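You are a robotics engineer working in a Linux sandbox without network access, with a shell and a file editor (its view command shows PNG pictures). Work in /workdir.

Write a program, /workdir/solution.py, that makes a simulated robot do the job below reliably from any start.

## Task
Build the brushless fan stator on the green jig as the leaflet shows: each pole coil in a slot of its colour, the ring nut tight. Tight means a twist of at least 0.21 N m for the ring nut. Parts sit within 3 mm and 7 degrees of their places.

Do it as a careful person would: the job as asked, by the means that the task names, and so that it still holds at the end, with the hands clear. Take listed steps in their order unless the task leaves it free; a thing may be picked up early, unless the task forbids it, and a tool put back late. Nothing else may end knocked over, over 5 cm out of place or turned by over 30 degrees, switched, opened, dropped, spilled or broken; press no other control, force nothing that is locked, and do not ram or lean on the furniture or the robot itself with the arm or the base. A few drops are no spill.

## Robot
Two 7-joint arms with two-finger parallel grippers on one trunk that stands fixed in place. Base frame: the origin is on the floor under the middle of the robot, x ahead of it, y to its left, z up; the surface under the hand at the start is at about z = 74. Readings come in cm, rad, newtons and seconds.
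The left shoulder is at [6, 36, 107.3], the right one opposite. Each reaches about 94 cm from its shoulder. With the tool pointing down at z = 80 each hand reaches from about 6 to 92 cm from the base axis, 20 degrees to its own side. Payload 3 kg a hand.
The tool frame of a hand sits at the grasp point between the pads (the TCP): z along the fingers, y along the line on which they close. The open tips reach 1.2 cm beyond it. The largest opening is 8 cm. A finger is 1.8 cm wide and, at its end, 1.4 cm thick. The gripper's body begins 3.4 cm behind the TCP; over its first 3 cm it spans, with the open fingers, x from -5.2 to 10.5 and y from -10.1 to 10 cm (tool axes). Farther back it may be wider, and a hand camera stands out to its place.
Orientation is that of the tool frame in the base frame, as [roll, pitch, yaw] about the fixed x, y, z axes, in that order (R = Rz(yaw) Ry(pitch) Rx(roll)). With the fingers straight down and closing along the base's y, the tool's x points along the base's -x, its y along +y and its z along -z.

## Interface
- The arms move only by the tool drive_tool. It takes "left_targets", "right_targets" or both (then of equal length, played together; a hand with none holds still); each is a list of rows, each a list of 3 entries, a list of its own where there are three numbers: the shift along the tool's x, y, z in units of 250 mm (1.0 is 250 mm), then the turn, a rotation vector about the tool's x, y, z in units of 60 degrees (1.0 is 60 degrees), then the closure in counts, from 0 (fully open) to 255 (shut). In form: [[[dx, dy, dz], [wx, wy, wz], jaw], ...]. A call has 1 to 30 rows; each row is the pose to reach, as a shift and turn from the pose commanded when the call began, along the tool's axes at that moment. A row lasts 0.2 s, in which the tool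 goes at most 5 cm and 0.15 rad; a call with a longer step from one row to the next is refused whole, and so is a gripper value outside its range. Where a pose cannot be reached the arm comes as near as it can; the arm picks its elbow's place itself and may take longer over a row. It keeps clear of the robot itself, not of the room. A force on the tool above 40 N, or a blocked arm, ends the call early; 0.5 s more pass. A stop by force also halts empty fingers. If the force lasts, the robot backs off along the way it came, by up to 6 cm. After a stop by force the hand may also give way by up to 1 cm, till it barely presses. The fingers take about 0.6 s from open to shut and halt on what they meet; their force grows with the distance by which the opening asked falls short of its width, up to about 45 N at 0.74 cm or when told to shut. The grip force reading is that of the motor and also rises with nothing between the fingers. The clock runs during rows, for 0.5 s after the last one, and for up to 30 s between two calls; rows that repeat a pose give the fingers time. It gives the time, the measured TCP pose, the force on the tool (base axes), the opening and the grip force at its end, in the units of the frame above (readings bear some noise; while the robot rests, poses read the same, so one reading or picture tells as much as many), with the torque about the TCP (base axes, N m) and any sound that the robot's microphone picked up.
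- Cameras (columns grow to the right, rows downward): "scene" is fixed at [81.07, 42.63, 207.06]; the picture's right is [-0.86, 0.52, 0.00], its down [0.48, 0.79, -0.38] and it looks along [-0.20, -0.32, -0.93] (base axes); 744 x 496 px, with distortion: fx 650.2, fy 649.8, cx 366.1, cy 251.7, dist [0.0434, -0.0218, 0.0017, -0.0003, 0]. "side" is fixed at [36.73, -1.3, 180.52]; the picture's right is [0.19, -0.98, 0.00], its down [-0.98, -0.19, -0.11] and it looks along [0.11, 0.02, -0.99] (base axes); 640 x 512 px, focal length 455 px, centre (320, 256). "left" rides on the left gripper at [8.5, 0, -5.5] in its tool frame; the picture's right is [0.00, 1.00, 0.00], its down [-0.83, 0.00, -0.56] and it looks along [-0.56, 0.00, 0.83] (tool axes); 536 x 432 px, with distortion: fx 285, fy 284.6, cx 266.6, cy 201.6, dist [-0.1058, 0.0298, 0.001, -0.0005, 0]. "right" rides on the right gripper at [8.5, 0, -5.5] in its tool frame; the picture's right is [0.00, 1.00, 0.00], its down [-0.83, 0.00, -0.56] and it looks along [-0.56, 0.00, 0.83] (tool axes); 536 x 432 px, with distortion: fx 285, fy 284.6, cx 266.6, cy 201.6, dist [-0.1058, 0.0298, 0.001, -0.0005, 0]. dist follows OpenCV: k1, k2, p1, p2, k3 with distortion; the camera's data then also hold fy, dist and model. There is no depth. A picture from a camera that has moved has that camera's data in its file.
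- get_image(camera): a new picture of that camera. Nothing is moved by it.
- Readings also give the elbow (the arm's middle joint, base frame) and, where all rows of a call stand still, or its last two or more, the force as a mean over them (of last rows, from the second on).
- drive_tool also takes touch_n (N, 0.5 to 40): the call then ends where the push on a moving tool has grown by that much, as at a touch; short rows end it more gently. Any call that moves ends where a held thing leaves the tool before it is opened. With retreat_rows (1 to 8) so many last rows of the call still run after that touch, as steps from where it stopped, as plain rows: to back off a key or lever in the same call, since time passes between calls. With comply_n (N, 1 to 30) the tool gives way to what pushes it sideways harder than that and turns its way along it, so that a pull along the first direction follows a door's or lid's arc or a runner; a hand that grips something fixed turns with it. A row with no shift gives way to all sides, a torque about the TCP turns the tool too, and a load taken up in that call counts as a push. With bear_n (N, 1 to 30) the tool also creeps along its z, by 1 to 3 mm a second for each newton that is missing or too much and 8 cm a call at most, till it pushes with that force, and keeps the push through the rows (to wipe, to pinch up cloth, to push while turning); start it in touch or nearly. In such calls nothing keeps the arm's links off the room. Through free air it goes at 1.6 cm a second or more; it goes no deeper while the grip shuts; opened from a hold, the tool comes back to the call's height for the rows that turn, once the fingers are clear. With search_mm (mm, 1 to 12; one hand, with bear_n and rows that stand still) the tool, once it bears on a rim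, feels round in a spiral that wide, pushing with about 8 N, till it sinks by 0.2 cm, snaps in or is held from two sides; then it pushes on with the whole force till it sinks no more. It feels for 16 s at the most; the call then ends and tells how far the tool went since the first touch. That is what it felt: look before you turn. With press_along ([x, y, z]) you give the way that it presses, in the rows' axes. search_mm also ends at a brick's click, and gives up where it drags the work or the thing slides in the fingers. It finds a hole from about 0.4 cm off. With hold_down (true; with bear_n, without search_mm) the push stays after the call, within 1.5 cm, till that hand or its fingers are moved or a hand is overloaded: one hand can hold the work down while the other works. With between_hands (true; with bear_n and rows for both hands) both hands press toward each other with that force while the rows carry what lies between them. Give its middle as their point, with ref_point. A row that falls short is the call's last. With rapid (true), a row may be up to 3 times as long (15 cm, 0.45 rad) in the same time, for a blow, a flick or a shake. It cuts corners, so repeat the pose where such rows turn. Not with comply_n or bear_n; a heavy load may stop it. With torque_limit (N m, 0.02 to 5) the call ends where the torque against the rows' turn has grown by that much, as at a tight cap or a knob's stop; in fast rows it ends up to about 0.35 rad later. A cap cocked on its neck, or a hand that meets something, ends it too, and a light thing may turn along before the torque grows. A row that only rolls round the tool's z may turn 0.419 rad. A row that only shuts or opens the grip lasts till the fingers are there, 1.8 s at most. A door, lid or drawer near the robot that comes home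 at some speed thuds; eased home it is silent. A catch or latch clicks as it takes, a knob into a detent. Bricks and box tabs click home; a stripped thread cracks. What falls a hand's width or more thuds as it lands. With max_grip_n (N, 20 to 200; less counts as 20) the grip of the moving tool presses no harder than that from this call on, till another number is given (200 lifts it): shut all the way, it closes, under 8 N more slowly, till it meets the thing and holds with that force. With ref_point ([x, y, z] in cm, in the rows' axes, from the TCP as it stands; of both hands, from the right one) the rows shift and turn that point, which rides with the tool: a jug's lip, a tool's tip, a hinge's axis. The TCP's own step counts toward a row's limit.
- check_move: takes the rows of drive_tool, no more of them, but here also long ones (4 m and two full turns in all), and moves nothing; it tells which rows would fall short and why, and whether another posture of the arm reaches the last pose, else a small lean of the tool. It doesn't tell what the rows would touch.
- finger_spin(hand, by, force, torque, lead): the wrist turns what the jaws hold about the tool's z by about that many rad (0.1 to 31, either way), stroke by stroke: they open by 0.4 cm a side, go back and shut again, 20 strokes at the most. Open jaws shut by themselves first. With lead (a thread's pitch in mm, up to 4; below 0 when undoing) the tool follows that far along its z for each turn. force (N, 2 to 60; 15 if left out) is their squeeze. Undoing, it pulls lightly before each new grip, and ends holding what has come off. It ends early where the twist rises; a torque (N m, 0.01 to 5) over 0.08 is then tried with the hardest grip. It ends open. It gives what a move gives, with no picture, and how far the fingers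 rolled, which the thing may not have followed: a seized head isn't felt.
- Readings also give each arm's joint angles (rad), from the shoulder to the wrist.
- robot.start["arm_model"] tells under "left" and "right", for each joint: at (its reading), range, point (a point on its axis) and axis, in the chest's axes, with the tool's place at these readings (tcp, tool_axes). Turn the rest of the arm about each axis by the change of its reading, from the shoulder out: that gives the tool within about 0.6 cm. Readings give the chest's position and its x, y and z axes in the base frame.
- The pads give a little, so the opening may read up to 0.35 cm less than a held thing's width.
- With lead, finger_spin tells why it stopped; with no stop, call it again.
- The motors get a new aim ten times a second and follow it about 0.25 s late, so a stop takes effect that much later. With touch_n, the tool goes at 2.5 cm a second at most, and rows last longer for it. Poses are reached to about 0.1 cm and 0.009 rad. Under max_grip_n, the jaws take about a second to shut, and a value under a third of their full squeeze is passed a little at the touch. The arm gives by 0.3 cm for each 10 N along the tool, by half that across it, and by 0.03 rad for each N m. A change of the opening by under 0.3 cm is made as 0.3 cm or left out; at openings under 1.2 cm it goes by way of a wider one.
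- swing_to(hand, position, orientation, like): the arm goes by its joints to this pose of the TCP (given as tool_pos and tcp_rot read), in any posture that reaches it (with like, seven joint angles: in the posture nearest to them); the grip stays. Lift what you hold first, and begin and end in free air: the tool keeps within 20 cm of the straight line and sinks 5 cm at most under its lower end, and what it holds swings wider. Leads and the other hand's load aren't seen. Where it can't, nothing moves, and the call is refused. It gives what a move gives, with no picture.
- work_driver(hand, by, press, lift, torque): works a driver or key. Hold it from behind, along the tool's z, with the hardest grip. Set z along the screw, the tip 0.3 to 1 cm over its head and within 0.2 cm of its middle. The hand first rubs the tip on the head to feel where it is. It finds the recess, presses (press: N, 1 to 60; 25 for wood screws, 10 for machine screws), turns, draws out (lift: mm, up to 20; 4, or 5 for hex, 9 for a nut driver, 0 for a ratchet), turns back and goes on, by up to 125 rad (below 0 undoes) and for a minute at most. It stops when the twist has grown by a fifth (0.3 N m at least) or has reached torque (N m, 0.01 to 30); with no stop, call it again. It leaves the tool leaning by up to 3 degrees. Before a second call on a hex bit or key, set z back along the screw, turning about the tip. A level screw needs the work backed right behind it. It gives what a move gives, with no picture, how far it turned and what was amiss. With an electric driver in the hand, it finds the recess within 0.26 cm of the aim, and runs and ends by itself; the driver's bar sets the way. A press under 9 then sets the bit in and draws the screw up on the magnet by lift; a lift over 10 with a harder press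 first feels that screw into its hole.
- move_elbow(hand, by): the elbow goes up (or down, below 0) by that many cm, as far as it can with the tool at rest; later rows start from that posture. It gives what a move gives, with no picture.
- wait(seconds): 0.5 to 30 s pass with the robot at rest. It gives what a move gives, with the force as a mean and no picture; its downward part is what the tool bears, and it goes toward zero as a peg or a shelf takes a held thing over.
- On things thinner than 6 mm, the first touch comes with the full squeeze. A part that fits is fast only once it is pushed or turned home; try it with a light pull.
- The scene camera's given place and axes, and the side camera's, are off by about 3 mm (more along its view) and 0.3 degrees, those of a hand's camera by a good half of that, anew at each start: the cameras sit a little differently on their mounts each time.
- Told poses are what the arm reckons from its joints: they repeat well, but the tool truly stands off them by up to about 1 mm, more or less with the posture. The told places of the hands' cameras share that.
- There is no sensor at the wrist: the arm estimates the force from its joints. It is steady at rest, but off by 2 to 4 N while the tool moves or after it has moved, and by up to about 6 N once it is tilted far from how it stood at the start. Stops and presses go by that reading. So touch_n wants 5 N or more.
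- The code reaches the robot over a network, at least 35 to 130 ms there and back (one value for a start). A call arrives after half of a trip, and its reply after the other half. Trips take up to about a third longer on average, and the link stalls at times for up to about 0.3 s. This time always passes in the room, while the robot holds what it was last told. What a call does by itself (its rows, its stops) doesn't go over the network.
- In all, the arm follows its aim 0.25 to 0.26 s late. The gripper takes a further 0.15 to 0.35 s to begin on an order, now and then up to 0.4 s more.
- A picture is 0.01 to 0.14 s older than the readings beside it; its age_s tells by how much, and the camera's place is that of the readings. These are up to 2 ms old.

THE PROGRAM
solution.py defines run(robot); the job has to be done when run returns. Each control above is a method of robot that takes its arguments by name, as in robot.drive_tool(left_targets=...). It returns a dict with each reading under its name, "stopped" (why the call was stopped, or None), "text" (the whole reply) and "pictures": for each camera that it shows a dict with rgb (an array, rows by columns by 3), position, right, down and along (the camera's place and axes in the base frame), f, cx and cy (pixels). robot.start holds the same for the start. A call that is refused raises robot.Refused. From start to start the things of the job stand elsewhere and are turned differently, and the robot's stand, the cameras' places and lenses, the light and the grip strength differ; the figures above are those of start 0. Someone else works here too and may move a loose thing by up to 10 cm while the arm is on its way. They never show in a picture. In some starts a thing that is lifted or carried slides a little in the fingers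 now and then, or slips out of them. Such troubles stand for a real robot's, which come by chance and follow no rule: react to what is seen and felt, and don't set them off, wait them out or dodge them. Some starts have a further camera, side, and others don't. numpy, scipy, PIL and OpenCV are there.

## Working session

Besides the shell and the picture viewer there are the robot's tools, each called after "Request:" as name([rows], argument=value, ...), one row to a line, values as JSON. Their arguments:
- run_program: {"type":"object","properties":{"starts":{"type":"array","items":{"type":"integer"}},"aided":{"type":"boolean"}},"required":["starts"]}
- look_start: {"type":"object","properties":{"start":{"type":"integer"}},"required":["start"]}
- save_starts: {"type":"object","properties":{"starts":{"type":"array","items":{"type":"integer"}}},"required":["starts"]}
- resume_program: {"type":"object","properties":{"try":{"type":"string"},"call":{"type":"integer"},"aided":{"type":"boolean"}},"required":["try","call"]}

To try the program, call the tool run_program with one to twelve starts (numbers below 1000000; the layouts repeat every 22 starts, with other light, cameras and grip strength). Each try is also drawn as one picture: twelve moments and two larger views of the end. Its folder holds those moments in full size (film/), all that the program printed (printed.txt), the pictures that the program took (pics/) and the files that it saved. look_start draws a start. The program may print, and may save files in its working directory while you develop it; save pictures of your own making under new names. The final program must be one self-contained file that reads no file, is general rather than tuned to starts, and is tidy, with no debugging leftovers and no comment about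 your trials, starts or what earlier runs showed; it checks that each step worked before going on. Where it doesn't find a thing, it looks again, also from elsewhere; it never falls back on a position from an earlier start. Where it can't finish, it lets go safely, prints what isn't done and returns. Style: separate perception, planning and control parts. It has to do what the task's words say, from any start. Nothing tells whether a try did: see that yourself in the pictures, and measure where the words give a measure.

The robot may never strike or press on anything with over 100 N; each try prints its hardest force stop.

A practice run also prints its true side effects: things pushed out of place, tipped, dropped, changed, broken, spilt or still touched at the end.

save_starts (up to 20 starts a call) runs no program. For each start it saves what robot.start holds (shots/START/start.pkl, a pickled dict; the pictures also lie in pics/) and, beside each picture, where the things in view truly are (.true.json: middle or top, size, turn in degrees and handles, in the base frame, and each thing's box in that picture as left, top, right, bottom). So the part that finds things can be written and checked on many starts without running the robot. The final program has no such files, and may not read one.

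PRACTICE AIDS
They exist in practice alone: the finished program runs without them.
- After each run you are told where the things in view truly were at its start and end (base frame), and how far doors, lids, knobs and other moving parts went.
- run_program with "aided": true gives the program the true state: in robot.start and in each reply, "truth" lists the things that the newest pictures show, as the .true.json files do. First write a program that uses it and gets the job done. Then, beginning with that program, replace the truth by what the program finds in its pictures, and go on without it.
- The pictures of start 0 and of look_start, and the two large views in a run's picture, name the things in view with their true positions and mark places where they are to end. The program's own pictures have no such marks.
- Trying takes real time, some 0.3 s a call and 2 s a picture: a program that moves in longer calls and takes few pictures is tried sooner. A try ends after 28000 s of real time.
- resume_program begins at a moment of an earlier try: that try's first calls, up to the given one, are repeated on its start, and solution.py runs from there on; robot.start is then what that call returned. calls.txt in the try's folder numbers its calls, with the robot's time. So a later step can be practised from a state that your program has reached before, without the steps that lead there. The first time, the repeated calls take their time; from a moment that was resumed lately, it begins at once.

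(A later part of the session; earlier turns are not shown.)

```bash
cd /workdir && ls my my/src && wc -l my/src/*.py && cat my/src/10_base.py my/src/20_shapes.py
```

```text
my:
a.png
b.png
build.py
cal4.npy
collect.py
dev.py
explib.py
geom.py
layouts.pkl
mont.py
scenes0.png
scenes12.png
scenes18.png
scenes6.png
sol.py
src
t1.py
t2.py
t3.py
t4.py
t5.py
t6.py
t7.py
t8.py
t9.py

my/src:
10_base.py
20_shapes.py
30_views.py
35_find.py
40_scene.py
50_reach.py
60_plan.py
70_arm.py
   88 my/src/10_base.py
  215 my/src/20_shapes.py
  143 my/src/30_views.py
  191 my/src/35_find.py
   71 my/src/40_scene.py
   74 my/src/50_reach.py
  207 my/src/60_plan.py
   84 my/src/70_arm.py
 1073 total
"""Builds the brushless fan stator on the green jig, in the order of the leaflet.

Lengths are in cm and angles in rad. A pose is a 4 x 4 matrix, in the base frame unless its name says otherwise.
The file has five parts: shapes, perception, planning, control and the job itself.
"""
import itertools
from dataclasses import dataclass, replace
from functools import cached_property

import cv2
import numpy as np
from scipy import ndimage
from scipy.spatial import cKDTree
from scipy.spatial.transform import Rotation

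X, Y, Z = np.eye(3)
DEG = np.pi / 180
SIDES = ("left", "right")


def shift(x=0.0, y=0.0, z=0.0):
    pose = np.eye(4)
    pose[:3, 3] = x, y, z
    return pose


def turn(rotation_vector):
    pose = np.eye(4)
    pose[:3, :3] = cv2.Rodrigues(np.asarray(rotation_vector, float))[0]
    return pose


def frame(x_axis, y_axis, z_axis, origin=(0, 0, 0)):
    pose = np.eye(4)
    pose[:3] = np.column_stack([x_axis, y_axis, z_axis, origin])
    return pose


def inverse(pose):
    return frame(*pose[:3, :3], -pose[:3, 3] @ pose[:3, :3])


def place(pose, points):
    return points @ pose[:3, :3].T + pose[:3, 3]


def moved_to(pose, origin):
    return frame(*pose[:3, :3].T, origin)


def rotation_between(first, second):
    """The rotation vector, in the first pose's axes, that turns it into the second."""
    return Rotation.from_matrix(first[:3, :3].T @ second[:3, :3]).as_rotvec()


def angle_between(first, second):
    return np.linalg.norm(rotation_between(first, second))


def distance_between(first, second):
    return np.linalg.norm(first[:3, 3] - second[:3, 3])


def tilt_of(pose):
    return np.arccos(np.clip(pose[2, 2], -1, 1))


def yaw_of(pose):
    return np.arctan2(pose[1, 0], pose[0, 0])


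def unit(vectors):
    return vectors / (np.linalg.norm(vectors, axis=-1, keepdims=True) + 1e-12)


def wrapped(angle, period=2 * np.pi):
    return (angle + period / 2) % period - period / 2


def turn_onto(source, target):
    """The least turn that takes one unit vector onto another."""
    axis = np.cross(source, target)
    return turn(unit(axis) * np.arctan2(np.linalg.norm(axis), source @ target))


def ramp(value, low, high):
    return np.clip((value - low) / (high - low), 0, 1)


# ======================================================================================================================
# Shapes: the parts as the leaflet draws them, the jig and the hand
# ======================================================================================================================

TABLE_Z = 74.0
JIG_RADIUS, JIG_TOP = 6.4, 77.2
HUB_TOP, SHAFT_TOP = 79.6, 85.25
LEAFLET_WIDTH, LEAFLET_LENGTH, LEAFLET_LEAN = 42.0, 30.0, 30 * DEG
COLOURS = ("red", "yellow", "blue")
SLOT_COLOURS = COLOURS * 2      # counterclockwise from the hub's x axis, 60 degrees apart
THREAD_PITCH_MM = 1.75


def rectangle(x_from, x_to, half_width):
    return [(x_from, -half_width), (x_to, -half_width), (x_to, half_width), (x_from, half_width)]


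def trapezoid(x_from, half_width_from, x_to, half_width_to):
    return [(x_from, -half_width_from), (x_to, -half_width_to), (x_to, half_width_to), (x_from, half_width_from)]


def circle(radius, corners=32):
    angles = np.arange(corners) * 2 * np.pi / corners
    return radius * np.column_stack([np.cos(angles), np.sin(angles)]) * 2 / (1 + np.cos(np.pi / corners))


def spread(start, end, spacing):
    """Evenly spaced points between two points, the ends left out."""
    count = max(1, round(np.linalg.norm(np.subtract(end, start)) / spacing))
    return start + np.subtract(end, start) * ((np.arange(count) + 0.5) / count)[:, None]


class Prism:
    """A convex solid: a counterclockwise outline drawn out along z, then put at a pose. It may have a bore."""

    def __init__(self, material, outline, low, high, at=np.eye(4), bore=0.0, outlined=True):
        self.material, self.outline, self.low, self.high = material, np.array(outline, float), low, high
        self.at, self.bore, self.outlined = at, bore, outlined
        along = unit(np.roll(self.outline, -1, axis=0) - self.outline)
        self.sides = np.column_stack([along[:, 1], -along[:, 0], np.zeros(len(along))])
        self.side_offsets = np.sum(self.sides[:, :2] * self.outline, axis=1)
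        self.normals = np.vstack([self.sides, Z, -Z]) @ at[:3, :3].T
        self.offsets = np.r_[self.side_offsets, high, -low] + self.normals @ at[:3, 3]
        self.corners = place(at, np.array([(*xy, z) for z in (low, high) for xy in self.outline]))

    def blocks(self, points, eye):
        """Which of the points lie inside the solid, or behind it as seen from the eye."""
        depth = self.offsets - 0.004 - points @ self.normals.T
        rate = unit(eye - points) @ self.normals.T
        limit = depth / np.where(np.abs(rate) < 1e-9, 1e-9, rate)
        enters = np.where(rate < 0, limit, 0).max(axis=1)
        leaves = np.where(rate >= 0, limit, np.inf).min(axis=1)
        return enters < leaves

    def edges(self, spacing):
        """Rows of point, tangent, the normals of the two faces that meet there, and whether they form a crease."""
        rows = []
        rims = [(self.outline, 1)] + ([(circle(self.bore, 16), -1)] if self.bore else [])
        for outline, outward in rims:
            for start, end in zip(outline, np.roll(outline, -1, axis=0)):
                tangent = unit(np.r_[end - start, 0])
                side = outward * np.cross(tangent, Z)
                for z, face in ((self.low, -Z), (self.high, Z)):
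                    points = spread(np.r_[start, z], np.r_[end, z], spacing)
                    rows += [(point, tangent, face, side if outward > 0 else face, True) for point in points]
        if self.high - self.low > spacing:
            for corner, side, before in zip(self.outline, self.sides, np.roll(self.sides, 1, axis=0)):
                points = spread(np.r_[corner, self.low], np.r_[corner, self.high], spacing)
                rows += [(point, Z, side, before, side @ before < 0.6) for point in points]
        points, *directions, crease = map(np.array, zip(*rows))
        return (place(self.at, points), *(d @ self.at[:3, :3].T for d in directions), crease)

    def surface(self, spacing):
        """Rows of point, normal and the area that the point stands for."""
        rows = []
        low, high = self.outline.min(axis=0), self.outline.max(axis=0)
        xs, ys = (spread([a], [b], spacing)[:, 0] for a, b in zip(low, high))
        cell = np.prod(high - low) / len(xs) / len(ys)
        for xy in itertools.product(xs, ys):
            if np.all(self.sides[:, :2] @ xy < self.side_offsets) and np.hypot(*xy) >= self.bore:
                rows += [((*xy, self.high), Z, cell), ((*xy, self.low), -Z, cell)]
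        heights = spread([self.low], [self.high], spacing)[:, 0]
        for start, end, side in zip(self.outline, np.roll(self.outline, -1, axis=0), self.sides):
            line = spread(start, end, spacing)
            cell = np.linalg.norm(end - start) * (self.high - self.low) / len(line) / len(heights)
            rows += [((*xy, z), side, cell) for xy in line for z in heights]
        points, normals, areas = map(np.array, zip(*rows))
        return place(self.at, points), normals @ self.at[:3, :3].T, areas


def hidden(prisms, points, eye):
    return np.any([prism.blocks(points, eye) for prism in prisms], axis=0)


class Shape:
    """A thing made of prisms, with sample points on its edges and on its faces."""

    def __init__(self, prisms, spacing=0.2):
        self.prisms, self.spacing = prisms, spacing
        self.corners = np.vstack([prism.corners for prism in prisms])
        edges = [prism.edges(spacing) for prism in prisms if prism.outlined]
        self.edge_points, self.tangents, self.face_a, self.face_b, self.crease = map(np.concatenate, zip(*edges))
        faces = [prism.surface(1.75 * spacing) for prism in prisms]
        self.face_points, self.face_normals, self.face_areas = map(np.concatenate, zip(*faces))
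        self.face_materials = np.concatenate([[p.material] * len(f[0]) for p, f in zip(prisms, faces)])
        self.points = np.vstack([self.corners, self.face_points[::5]])

    def edges_seen_from(self, eye):
        sight = eye - self.edge_points
        front_a, front_b = np.sum(sight * self.face_a, axis=1) > 0, np.sum(sight * self.face_b, axis=1) > 0
        index = np.flatnonzero((front_a != front_b) | (self.crease & front_a))
        index = index[~hidden(self.prisms, self.edge_points[index], eye)]
        return self.edge_points[index], self.tangents[index]

    def faces_seen_from(self, eye):
        """Points, their materials and their areas square to the line of sight."""
        facing = np.sum(unit(eye - self.face_points) * self.face_normals, axis=1)
        index = np.flatnonzero(facing > 0.1)
        index = index[~hidden(self.prisms, self.face_points[index], eye)]
        return self.face_points[index], self.face_materials[index], (self.face_areas * facing)[index]


def coil_shape(colour):
    """x runs from the dovetail to the pole shoe; the coloured band lies over the top."""
    def winding(half_width, bottom, top, bevel=0.15):
        return [(-half_width + bevel, bottom), (half_width - bevel, bottom), (half_width, bottom + bevel),
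                (half_width, top - bevel), (half_width - bevel, top), (-half_width + bevel, top),
                (-half_width, top - bevel), (-half_width, bottom + bevel)]

    along_x = frame(Y, Z, X)
    shoe = [(np.sqrt(6.0 ** 2 - y ** 2) - 4.0, y) for y in np.linspace(-2.28, 2.28, 10)]
    return Shape([
        Prism("steel", trapezoid(-2.0, 0.5, -1.0, 0.33), -0.7, 0.7),
        Prism("steel", rectangle(-1.0, -0.8, 0.33), -0.7, 0.7),
        Prism(colour, rectangle(-0.8, -0.63, 1.3), -1.5, 1.5),
        Prism("copper", winding(1.22, -1.4, 1.4), -0.63, 1.28, along_x),
        Prism(colour, winding(1.28, 0.1, 1.45), -0.06, 0.71, along_x),
        Prism(colour, rectangle(1.28, 1.45, 1.3), -1.5, 1.5),
        Prism("steel", [(1.45, -2.25)] + shoe + [(1.45, 2.25)], -0.7, 0.7)])


def hub_shape():
    """The origin is the middle of the hub's top, and x points at a red slot."""
    prisms = [Prism("steel", circle(0.85, 16), 0, 3.9, outlined=False),
              Prism("steel", circle(0.7, 16), 3.9, SHAFT_TOP - HUB_TOP, outlined=False)]
    for slot, colour in enumerate(SLOT_COLOURS):
        prisms.append(Prism(colour, trapezoid(1.055, 0.384, 1.915, 0.742), 0.05, 0.06, turn(Z * slot * 60 * DEG)))
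    return Shape(prisms, spacing=0.1)


def board_shape():
    """x points at a chip."""
    chips = [Prism("black", rectangle(2.35, 3.05, 0.35), -0.54, -0.4, turn(Z * k * 60 * DEG)) for k in range(6)]
    return Shape([Prism("board", circle(4.2), -0.7, -0.54), Prism("black", circle(1.2), -0.54, 0.7, bore=0.8)] + chips,
                 spacing=0.3)


@dataclass(frozen=True, eq=False)
class Kind:
    """A kind of part. Its pose has the origin at its middle, and z up when it stands as it is to be fitted."""
    name: str
    shape: Shape
    signature: str          # the material that tells it from the other things
    radius: float           # of the patch of that material
    period: float           # the turn about z after which it looks the same; 0 if round
    rests: tuple            # the directions that can point down when it lies on a table, the right one first
    seat_z: float           # the height of its middle in the finished stator
    width: float            # as the fingers hold it for fitting

    @property
    def is_coil(self):
        return self.signature in COLOURS

    def resting(self, rest, yaw, xy, floor=TABLE_Z):
        pose = turn(Z * yaw) @ (turn(X * np.pi) if rest[2] > 0.99 else turn_onto(unit(np.array(rest, float)), -Z))
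        return shift(*xy, floor - place(pose, self.shape.corners)[:, 2].min()) @ pose


COIL_RESTS = (-Z, X, (-0.38, 0.925, 0), (-0.38, -0.925, 0), -X, Z)
COILS = [Kind(f"{colour} coil", coil_shape(colour), colour, 1.4, 360 * DEG, COIL_RESTS, 78.9, 2.67)
         for colour in COLOURS]
DISC = Kind("clamp disc", Shape([Prism("steel", circle(2.9), -0.7, -0.45, bore=0.8),
                                 Prism("steel", circle(1.3), -0.45, 0.7, bore=0.8)], spacing=0.25),
            "steel", 2.6, 0, (-Z, Z), 80.3, 2.5)
SPACER = Kind("nylon spacer", Shape([Prism("white", circle(1.28), -0.6, 0.6, bore=0.8)]),
              "white", 1.3, 0, (-Z, X), 81.6, 2.4)
BOARD = Kind("driver board", board_shape(), "board", 3.8, 60 * DEG, (-Z, Z), 82.9, 2.25)
NUT = Kind("ring nut", Shape([Prism("brass", circle(1.47), -0.75, 0.75, bore=0.63)]),
           "brass", 1.4, 0, (-Z, X), 84.35, 2.93)
KINDS = COILS + [DISC, SPACER, BOARD, NUT]
LEAFLET_ORDER = [coil for coil in COILS for _ in range(2)] + [DISC, SPACER, BOARD, NUT]
HUB = hub_shape()

CAMERA_IN_TOOL = frame(Y, unit(np.array([-0.8268, 0, -0.5625])), unit(np.array([-0.5625, 0, 0.8268])), (8.5, 0, -5.5))
FULL_GAP = 8.0


def hand_boxes(gap):
    """The hand as boxes along the tool's axes, each a lower and an upper corner; the first two are the pads."""
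    def both_fingers(inner, outer, back, front):
        inner, outer = gap / 2 + inner, gap / 2 + outer
        return [[(-0.9, inner, back), (0.9, outer, front)], [(-0.9, -outer, back), (0.9, -inner, front)]]

    fingers = both_fingers(0, 1.5, -0.7, 1.2) + both_fingers(0.3, 2.2, -1.6, -0.7) + both_fingers(0.3, 2.7, -3.4, -1.6)
    return np.array(fingers + [
        [(-1.5, -10.2, -4.0), (1.5, 10.2, -3.4)],       # body, widening toward the wrist
        [(-1.9, -10.2, -6.5), (1.9, 10.2, -4.0)],
        [(-2.5, -10.2, -11.0), (2.5, 10.2, -6.5)],
        [(-5.3, -1.7, -8.6), (-1.9, 1.7, -4.4)],        # box at the back
        [(2.0, -0.7, -10.0), (8.2, 0.7, -6.8)],         # camera stalk
        [(7.7, -1.4, -8.5), (11.0, 1.4, -4.9)],         # camera
        [(-4.7, -4.7, -28.0), (4.7, 4.7, -11.0)],       # wrist
        [(-3.0, -9.2, -16.5), (3.0, 9.2, -11.0)]])
```

```bash
cd /workdir && cat my/src/30_views.py my/src/35_find.py
```

```text
# ======================================================================================================================
# Perception
# ======================================================================================================================

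def sample(image, pixels):
    """Bilinear samples of an image; pixels has any shape that ends in (column, row)."""
    flat = np.ascontiguousarray(pixels, np.float32).reshape(-1, pixels.shape[-2], 2)
    values = cv2.remap(image, flat, None, cv2.INTER_LINEAR, borderMode=cv2.BORDER_REPLICATE)
    return values.reshape(pixels.shape[:-1] + image.shape[2:])


def chroma(rgb):
    """Red and blue against green, as one complex number: its angle is the hue and its size the saturation."""
    logs = np.log(rgb + 0.08)
    return logs[..., 0] - logs[..., 1] + 1j * (logs[..., 2] - logs[..., 1])


def table_colour(picture):
    """The commonest colour in the upper half of a picture that looks down on the table."""
    rgb = cv2.blur(np.asarray(picture["rgb"], np.float32), (5, 5))
    pixels = rgb[:len(rgb) // 2:3, ::3].reshape(-1, 3)
    colour = np.median(pixels, axis=0)
    for tolerance in (0.2, 0.1, 0.06, 0.06):
        colour = np.median(pixels[np.abs(chroma(pixels / colour)) < tolerance], axis=0)
    return colour


# Hue and its spread in degrees, and the saturation from which it counts, all against the table's colour.
HUES = {"red": (-3, 13, 0.35), "copper": (-28, 22, 0.3), "yellow": (-78, 14, 0.35), "brass": (-68, 18, 0.16),
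        "blue": (100, 35, 0.22), "board": (-149, 13, 0.2), "jig": (-124, 13, 0.16)}


class View:
    """A picture from a hand's camera. The mount error is that camera's offset from its told place, in tool axes."""

    def __init__(self, picture, gap, mount_error, table):
        told = frame(*(picture[key] for key in ("right", "down", "along", "position")))
        self.tool = told @ inverse(CAMERA_IN_TOOL)
        self.camera = self.tool @ shift(*mount_error) @ CAMERA_IN_TOOL
        self.eye = self.camera[:3, 3]
        self.focal = np.array([picture["f"], picture.get("fy", picture["f"])])
        self.centre = np.array([picture["cx"], picture["cy"]])
        self.distortion = np.array(picture.get("dist", [0] * 5), float)
        self.rgb = cv2.GaussianBlur(np.asarray(picture["rgb"], np.float32), (0, 0), 0.7) / np.float32(table)
        self.size = np.array(self.rgb.shape[1::-1])
        self.level = cv2.GaussianBlur(self.rgb.mean(axis=2), (0, 0), 2.5) + 0.18
        self.hand = [Prism("hand", [(a[0], a[1]), (b[0], a[1]), (b[0], b[1]), (a[0], b[1])], a[2], b[2], self.tool)
                     for a, b in hand_boxes(gap)[:8]]

    @cached_property
    def likeness(self):
        """For each material, how much each pixel looks like it, from 0 to 1."""
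        colour, smooth = chroma(self.rgb), chroma(cv2.GaussianBlur(self.rgb, (0, 0), 1.2))
        saturation, hue, grey = np.abs(colour), np.angle(colour), self.rgb.mean(axis=2)
        maps = {name: ramp(saturation, low / 2, low * 1.25) * np.exp(-(wrapped(hue - mid * DEG) / (wide * DEG)) ** 2 / 2)
                for name, (mid, wide, low) in HUES.items()}
        around = cv2.medianBlur(np.uint8(np.clip(100 * grey, 0, 255)), 91) / 100
        pale = 1 - ramp(saturation, 0.2, 0.3)
        maps["white"] = pale * ramp(grey / (around + 0.02), 1.05, 1.3)
        maps["black"] = (1 - ramp(grey, 0.45, 0.65)) * (1 - ramp(saturation, 0.3, 0.6))
        maps["steel"] = pale * (0.4 + 0.6 * np.maximum(ramp(smooth.real, 0.03, 0.08), maps["white"]))
        maps["paper"] = (1 - ramp(np.abs(smooth.imag), 0.1, 0.14)) * pale * ramp(grey, 0.5, 0.7)
        plain = 1 - ramp(ndimage.gaussian_gradient_magnitude(grey, 1.0) / self.level, 0.02, 0.04)
        maps["table"] = plain * (1 - ramp(np.abs(smooth), 0.05, 0.09)) * (grey > 0.2) * (grey < 1.5)
        return {name: np.float32(values) for name, values in maps.items()}

    @cached_property
    def clear(self):
        """1 where the picture isn't covered by the hand."""
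        mask = np.ones(self.rgb.shape[:2], np.float32)
        for prism in self.hand[:6]:
            cv2.fillConvexPoly(mask, cv2.convexHull(np.int32(self.project(prism.corners))), 0)
        mask[int(self.project(place(self.tool, np.array([1.5, 0, -3.4])))[1]) - 6:] = 0
        mask[[0, -1]], mask[:, [0, -1]] = 0, 0
        return mask

    def project(self, points):
        local = (points - self.eye) @ self.camera[:3, :3]
        depth = np.maximum(local[..., 2], 1e-3)
        x, y = np.clip(local[..., 0] / depth, -3, 3), np.clip(local[..., 1] / depth, -3, 3)
        k1, k2, p1, p2, k3 = self.distortion
        r2 = x * x + y * y
        radial = 1 + r2 * (k1 + r2 * (k2 + r2 * k3))
        bent = [x * radial + 2 * p1 * x * y + p2 * (r2 + 2 * x * x), y * radial + 2 * p2 * x * y + p1 * (r2 + 2 * y * y)]
        return np.stack(bent, axis=-1) * self.focal + self.centre

    def shows(self, points):
        """Which of the points lie in the picture and not behind the hand."""
        pixels = self.project(points)
        return np.all((pixels > 3) & (pixels < self.size - 4), axis=1) & ~hidden(self.hand, points, self.eye)

    def edges_of(self, shape, pose):
        """The shape's edge points that the picture should show, and the edges' normals in the picture."""
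        points, tangents = shape.edges_seen_from(place(inverse(pose), self.eye))
        points, tangents = place(pose, points), tangents @ pose[:3, :3].T
        shown = self.shows(points)
        points, tangents = points[shown], tangents[shown]
        along = unit(self.project(points + 0.05 * tangents) - self.project(points))
        return points, along[:, ::-1] * (1, -1)

    def steepness(self, pixels, normals, grey_weight=1.0):
        """How steeply the picture changes across the given normals; a change of colour counts double."""
        step = sample(self.rgb, pixels + 0.6 * normals) - sample(self.rgb, pixels - 0.6 * normals)
        grey = step.mean(axis=-1, keepdims=True)
        return np.linalg.norm(grey_weight * grey + 2 * (step - grey), axis=-1) / (1.2 * np.sqrt(3))


def fit_edges(view, shape, pose, give, axes=np.eye(3), reach=4.0, grey_weight=1.0):
    """Moves a pose till the shape's edges lie on the picture's.

    give holds how far the pose is likely to be off: three shifts along the axes, three turns about them.
    reach is how far off the edges may lie at first, in pixels.
    """
    steps = np.diag([0.01] * 3 + [0.002] * 3)
    total = np.zeros(6)

    def stepped(step):
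        return moved_to(turn(axes @ step[3:]) @ pose, pose[:3, 3] + axes @ step[:3])

    for count, width in enumerate(np.r_[np.geomspace(reach, 1.0, 8), [1.0] * 4]):
        if count % 3 == 0:
            points, normals = view.edges_of(shape, pose)
            local = place(inverse(pose), points)
        if len(local) < 12:
            break
        pixels = view.project(place(pose, local))
        offsets = np.linspace(-2.5, 2.5, 21) * width
        across = normals[:, None]
        contrast = view.steepness(pixels[:, None] + offsets[:, None] * across, across, grey_weight)
        contrast /= sample(view.level, pixels[:, None])
        pull = contrast ** 2 * np.exp(-0.5 * (offsets / width) ** 2) + 1e-9
        miss = pull @ offsets / pull.sum(axis=1)
        weight = pull.max(axis=1) / (pull.max(axis=1) + 0.04 ** 2) / (1 + (miss / (0.7 * width)) ** 2)
        slopes = np.column_stack([np.sum((view.project(place(stepped(s), local)) - pixels) * normals, axis=1) / s.sum()
                                  for s in steps])
        stiffness = np.diag((2 * width / np.asarray(give)) ** 2)
        step = np.linalg.solve(slopes.T * weight @ slopes + stiffness,
                               slopes.T @ (1.3 * weight * miss) - stiffness @ total)
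        total += step
        pose = stepped(step)
    return pose


@dataclass(eq=False)
class Sighting:
    kind: Kind
    pose: np.ndarray
    eye: np.ndarray         # where it was seen from
    score: float            # the evidence, for telling which of two readings of one spot is the better
    quality: float          # the score against that of a perfect match
    shown: float            # the share of the part that the picture shows

    @property
    def position(self):
        return self.pose[:3, 3]

    @property
    def credible(self):
        return self.shown > 0.6 and self.quality > 0.42


def evidence(view, shape, pose, nudges):
    """Score, quality and share shown of a shape at a pose, from its materials and its edges, for each pixel nudge."""
    points, materials, areas = shape.faces_seen_from(place(inverse(pose), view.eye))
    points = place(pose, points)
    shown = view.shows(points)
    edge_points, normals = view.edges_of(shape, pose)
    if shown.sum() < 8 or len(edge_points) < 8:
        return np.zeros((3, len(nudges)))
    matched = np.zeros(len(nudges))
    for material in np.unique(materials[shown]):
        chosen = shown & (materials == material)
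        matched += sample(view.likeness[material], view.project(points[chosen]) + nudges[:, None]) @ areas[chosen]
    pixels = view.project(edge_points) + nudges[:, None]
    contrast = view.steepness(pixels, normals) / sample(view.level, pixels)
    outline = np.mean(contrast ** 2 / (contrast ** 2 + 0.04 ** 2), axis=1)
    area, edge_weight = areas[shown].sum(), 0.5 * len(edge_points) * shape.spacing
    score = (matched - 0.4 * area) + (outline - 0.35) * edge_weight
    return np.array([score, score / (0.6 * area + 0.65 * edge_weight), np.full(len(nudges), area / areas.sum())])


def judge(view, kind, pose):
    return Sighting(kind, pose, view.eye, *evidence(view, kind.shape, pose, np.zeros((1, 2)))[:, 0])


def best_placing(view, shape, poses, within, axes=(X, Y)):
    """Slides each pose along two axes to where it matches best; returns them best first."""
    steps = np.array(list(itertools.product(np.linspace(-within, within, 11), repeat=2))) @ np.array(axes)
    placed = []
    for pose in poses:
        scores = evidence(view, shape, pose, view.project(pose[:3, 3] + steps) - view.project(pose[:3, 3]))[0]
        placed.append((scores.max(), shift(*steps[scores.argmax()]) @ pose))
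    return [pose for _, pose in sorted(placed, key=lambda entry: -entry[0])]


ON_TABLE = (1, 1, 0.01, 0.002, 0.002, 0.3)


def examine(view, kind, xy, rests, floor=TABLE_Z):
    """The pose in which a part of this kind best explains the picture near a spot."""
    poses = []
    for rest in rests:
        period = kind.period if abs(rest[2]) > 0.99 or kind.is_coil else np.pi
        poses += [kind.resting(rest, yaw, xy, floor) for yaw in np.arange(0, max(period, 0.1), 15 * DEG)]
    likeliest = best_placing(view, kind.shape, poses, 1.0)[:2 + 2 * len(rests)]
    fitted = [judge(view, kind, fit_edges(view, kind.shape, pose, ON_TABLE, reach=3)) for pose in likeliest]
    return max(fitted, key=lambda sighting: sighting.score)


class Grid:
    """Cells on a level plane; rows run along x and columns along y."""
    CELL = 0.25

    def __init__(self, low, high):
        self.xs, self.ys = (np.arange(a, b, self.CELL) for a, b in zip(low, high))
        self.xy = np.stack(np.meshgrid(self.xs, self.ys, indexing="ij"), axis=-1)

    def pixels(self, view, z):
        return view.project(np.dstack([self.xy, np.full(self.xy.shape[:2], z)]))

    def disc(self, radius):
        size = 2 * int(radius / self.CELL) + 1
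        return cv2.getStructuringElement(cv2.MORPH_ELLIPSE, (size, size))

    def peaks(self, values, radius, least):
        """The spots where the mean of the values within a radius peaks, highest first."""
        mean = cv2.filter2D(values, -1, self.disc(radius) / self.disc(radius).sum())
        mean = cv2.GaussianBlur(mean, (0, 0), 1.5)
        found = (mean > least) & (mean >= cv2.dilate(mean, self.disc(radius + 1)))
        return self.xy[found][np.argsort(-mean[found])]


def likely_spots(view, kind, grid, floor=TABLE_Z):
    pixels = grid.pixels(view, floor + (1.9 if kind.is_coil else 0.7))
    signature = sample(view.likeness[kind.signature], pixels)
    if kind.is_coil:
        signature += 0.7 * sample(view.likeness["copper"], pixels) * cv2.dilate(signature, grid.disc(0.8))
    elif kind is DISC:
        signature = ramp(signature, 0.4, 1)
    return grid.peaks(signature * sample(view.clear, pixels), kind.radius, 0.22)


def weed(sightings):
    """Of sightings that claim the same line of sight, keeps the best."""
    kept = []
    for one in sorted(sightings, key=lambda sighting: -sighting.score):
        sight = unit(one.position - one.eye)
        if all(np.linalg.norm(np.cross(other.position - one.position, sight)) > 0.9 + max(other.kind.radius, 1.5)
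               for other in kept):
            kept.append(one)
    return kept


def find_hub(views, grid):
    """The hub is where the jig's green rings the six coloured patches. Returns its pose, or None."""
    best, best_score = None, 1.0
    for view in views:
        pixels = grid.pixels(view, JIG_TOP - 0.5)
        for xy in grid.peaks(sample(view.likeness["jig"] * view.clear, pixels), JIG_RADIUS, 0.3)[:2]:
            poses = [shift(*xy, HUB_TOP) @ turn(Z * yaw) for yaw in np.arange(0, np.pi, 12 * DEG)]
            pose = best_placing(view, HUB, best_placing(view, HUB, poses, 2.0)[:4], 0.4)[0]
            score = evidence(view, HUB, pose, np.zeros((1, 2)))[0, 0]
            if score > best_score:
                best, best_score = fit_edges(view, HUB, pose, ON_TABLE, reach=2, grey_weight=0), score
    return best


class TableMap:
    """Where the table is bare, and where leaflets stand on it, from several views."""

    def __init__(self, views, grid):
        self.grid = grid
        self.bare, pale = np.zeros((2, *grid.xy.shape[:2]), np.uint8)
        for view in views:
            pixels = grid.pixels(view, TABLE_Z)
            bare = np.uint8(sample(view.likeness["table"] * view.clear, pixels) > 0.5)
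            patches, _ = ndimage.label(cv2.morphologyEx(bare, cv2.MORPH_OPEN, grid.disc(1.0)))
            self.bare |= (patches > 0) & (np.bincount(patches.ravel())[patches] * grid.CELL ** 2 > 150)
            pale |= sample(view.likeness["paper"] * view.clear, pixels) > 0.5
        wide = np.ones((2 * int(4.5 / grid.CELL) + 1,) * 2, np.uint8)
        covered = cv2.morphologyEx(1 - self.bare, cv2.MORPH_OPEN, wide)
        paper_ahead = cv2.blur(np.float32(pale & covered), (int(6 / grid.CELL),) * 2, anchor=(-1, 0))
        feet = (np.diff(np.int8(covered), axis=0, prepend=1) > 0) & (paper_ahead > 0.35)
        foot = np.where(feet.any(axis=0), grid.xs[feet.argmax(axis=0)], grid.xs[-1])
        foot = ndimage.grey_opening(foot, int(10 / grid.CELL), mode="nearest")
        self.foot_x = ndimage.grey_closing(foot, int(16 / grid.CELL), mode="nearest")

    def leaflet_foot(self, y):
        return np.interp(y, self.grid.ys, self.foot_x)

    def bare_around(self, xy, radius):
        """The share of a circle that runs over bare table."""
        cells = (xy + circle(radius) - self.grid.xy[0, 0]) / self.grid.CELL
        return sample(np.float32(self.bare), cells[:, ::-1]).mean()


def measure_hub(view, hub):
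    """The hub's pose as one close picture shows it, or None where its patches can't be made out."""
    pose = best_placing(view, HUB, [hub], 0.5)[0]
    pose = fit_edges(view, HUB, pose, (1, 1, 1, 0.002, 0.002, 0.1), grey_weight=0)
    _, quality, shown = evidence(view, HUB, pose, np.zeros((1, 2)))[:, 0]
    return pose if quality > 0.5 and shown > 0.6 else None


def calibrate(views, hub):
    """From views of the hub with the wrist rolled: the camera's mount error, and the hub's pose for that arm."""
    seen = [(view, pose) for view in views if (pose := measure_hub(view, hub)) is not None]
    if len(seen) < 3:
        return None
    equations = np.vstack([np.column_stack([-view.tool[:3, :3], X, Y]) for view, _ in seen])
    positions = np.concatenate([pose[:3, 3] - HUB_TOP * Z for _, pose in seen])
    solution = np.linalg.lstsq(equations, positions, rcond=None)[0]
    if np.abs(equations @ solution - positions).max() > 0.2:
        return None
    yaw = yaw_of(hub) + np.mean([wrapped(yaw_of(pose) - yaw_of(hub)) for _, pose in seen])
    return solution[:3], shift(*solution[3:], HUB_TOP) @ turn(Z * yaw)


def measure_hold(view, kind, expected):
    """The pose of a held part in the tool's frame. Between flat pads it can only slide along them and tip."""
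    across_sight = unit(np.cross(Y, expected[:3, 3] - CAMERA_IN_TOOL[:3, 3]))
    give = (0.4, 0.02, 0.4, 0.005, 0.15, 0.01)
    fits = []
    for slide, tip in itertools.product((0, -0.35, 0.35, -0.7, 0.7), (0, -12 * DEG, 12 * DEG, -25 * DEG, 25 * DEG)):
        start = view.tool @ shift(*slide * across_sight) @ turn(Y * tip) @ expected
        fits.append(judge(view, kind, fit_edges(view, kind.shape, start, give, view.tool[:3, :3])))

    def merit(fit):
        pose = inverse(view.tool) @ fit.pose
        return fit.quality - 0.04 * distance_between(pose, expected) - 0.1 * angle_between(pose, expected)

    return inverse(view.tool) @ max(fits, key=merit).pose
```

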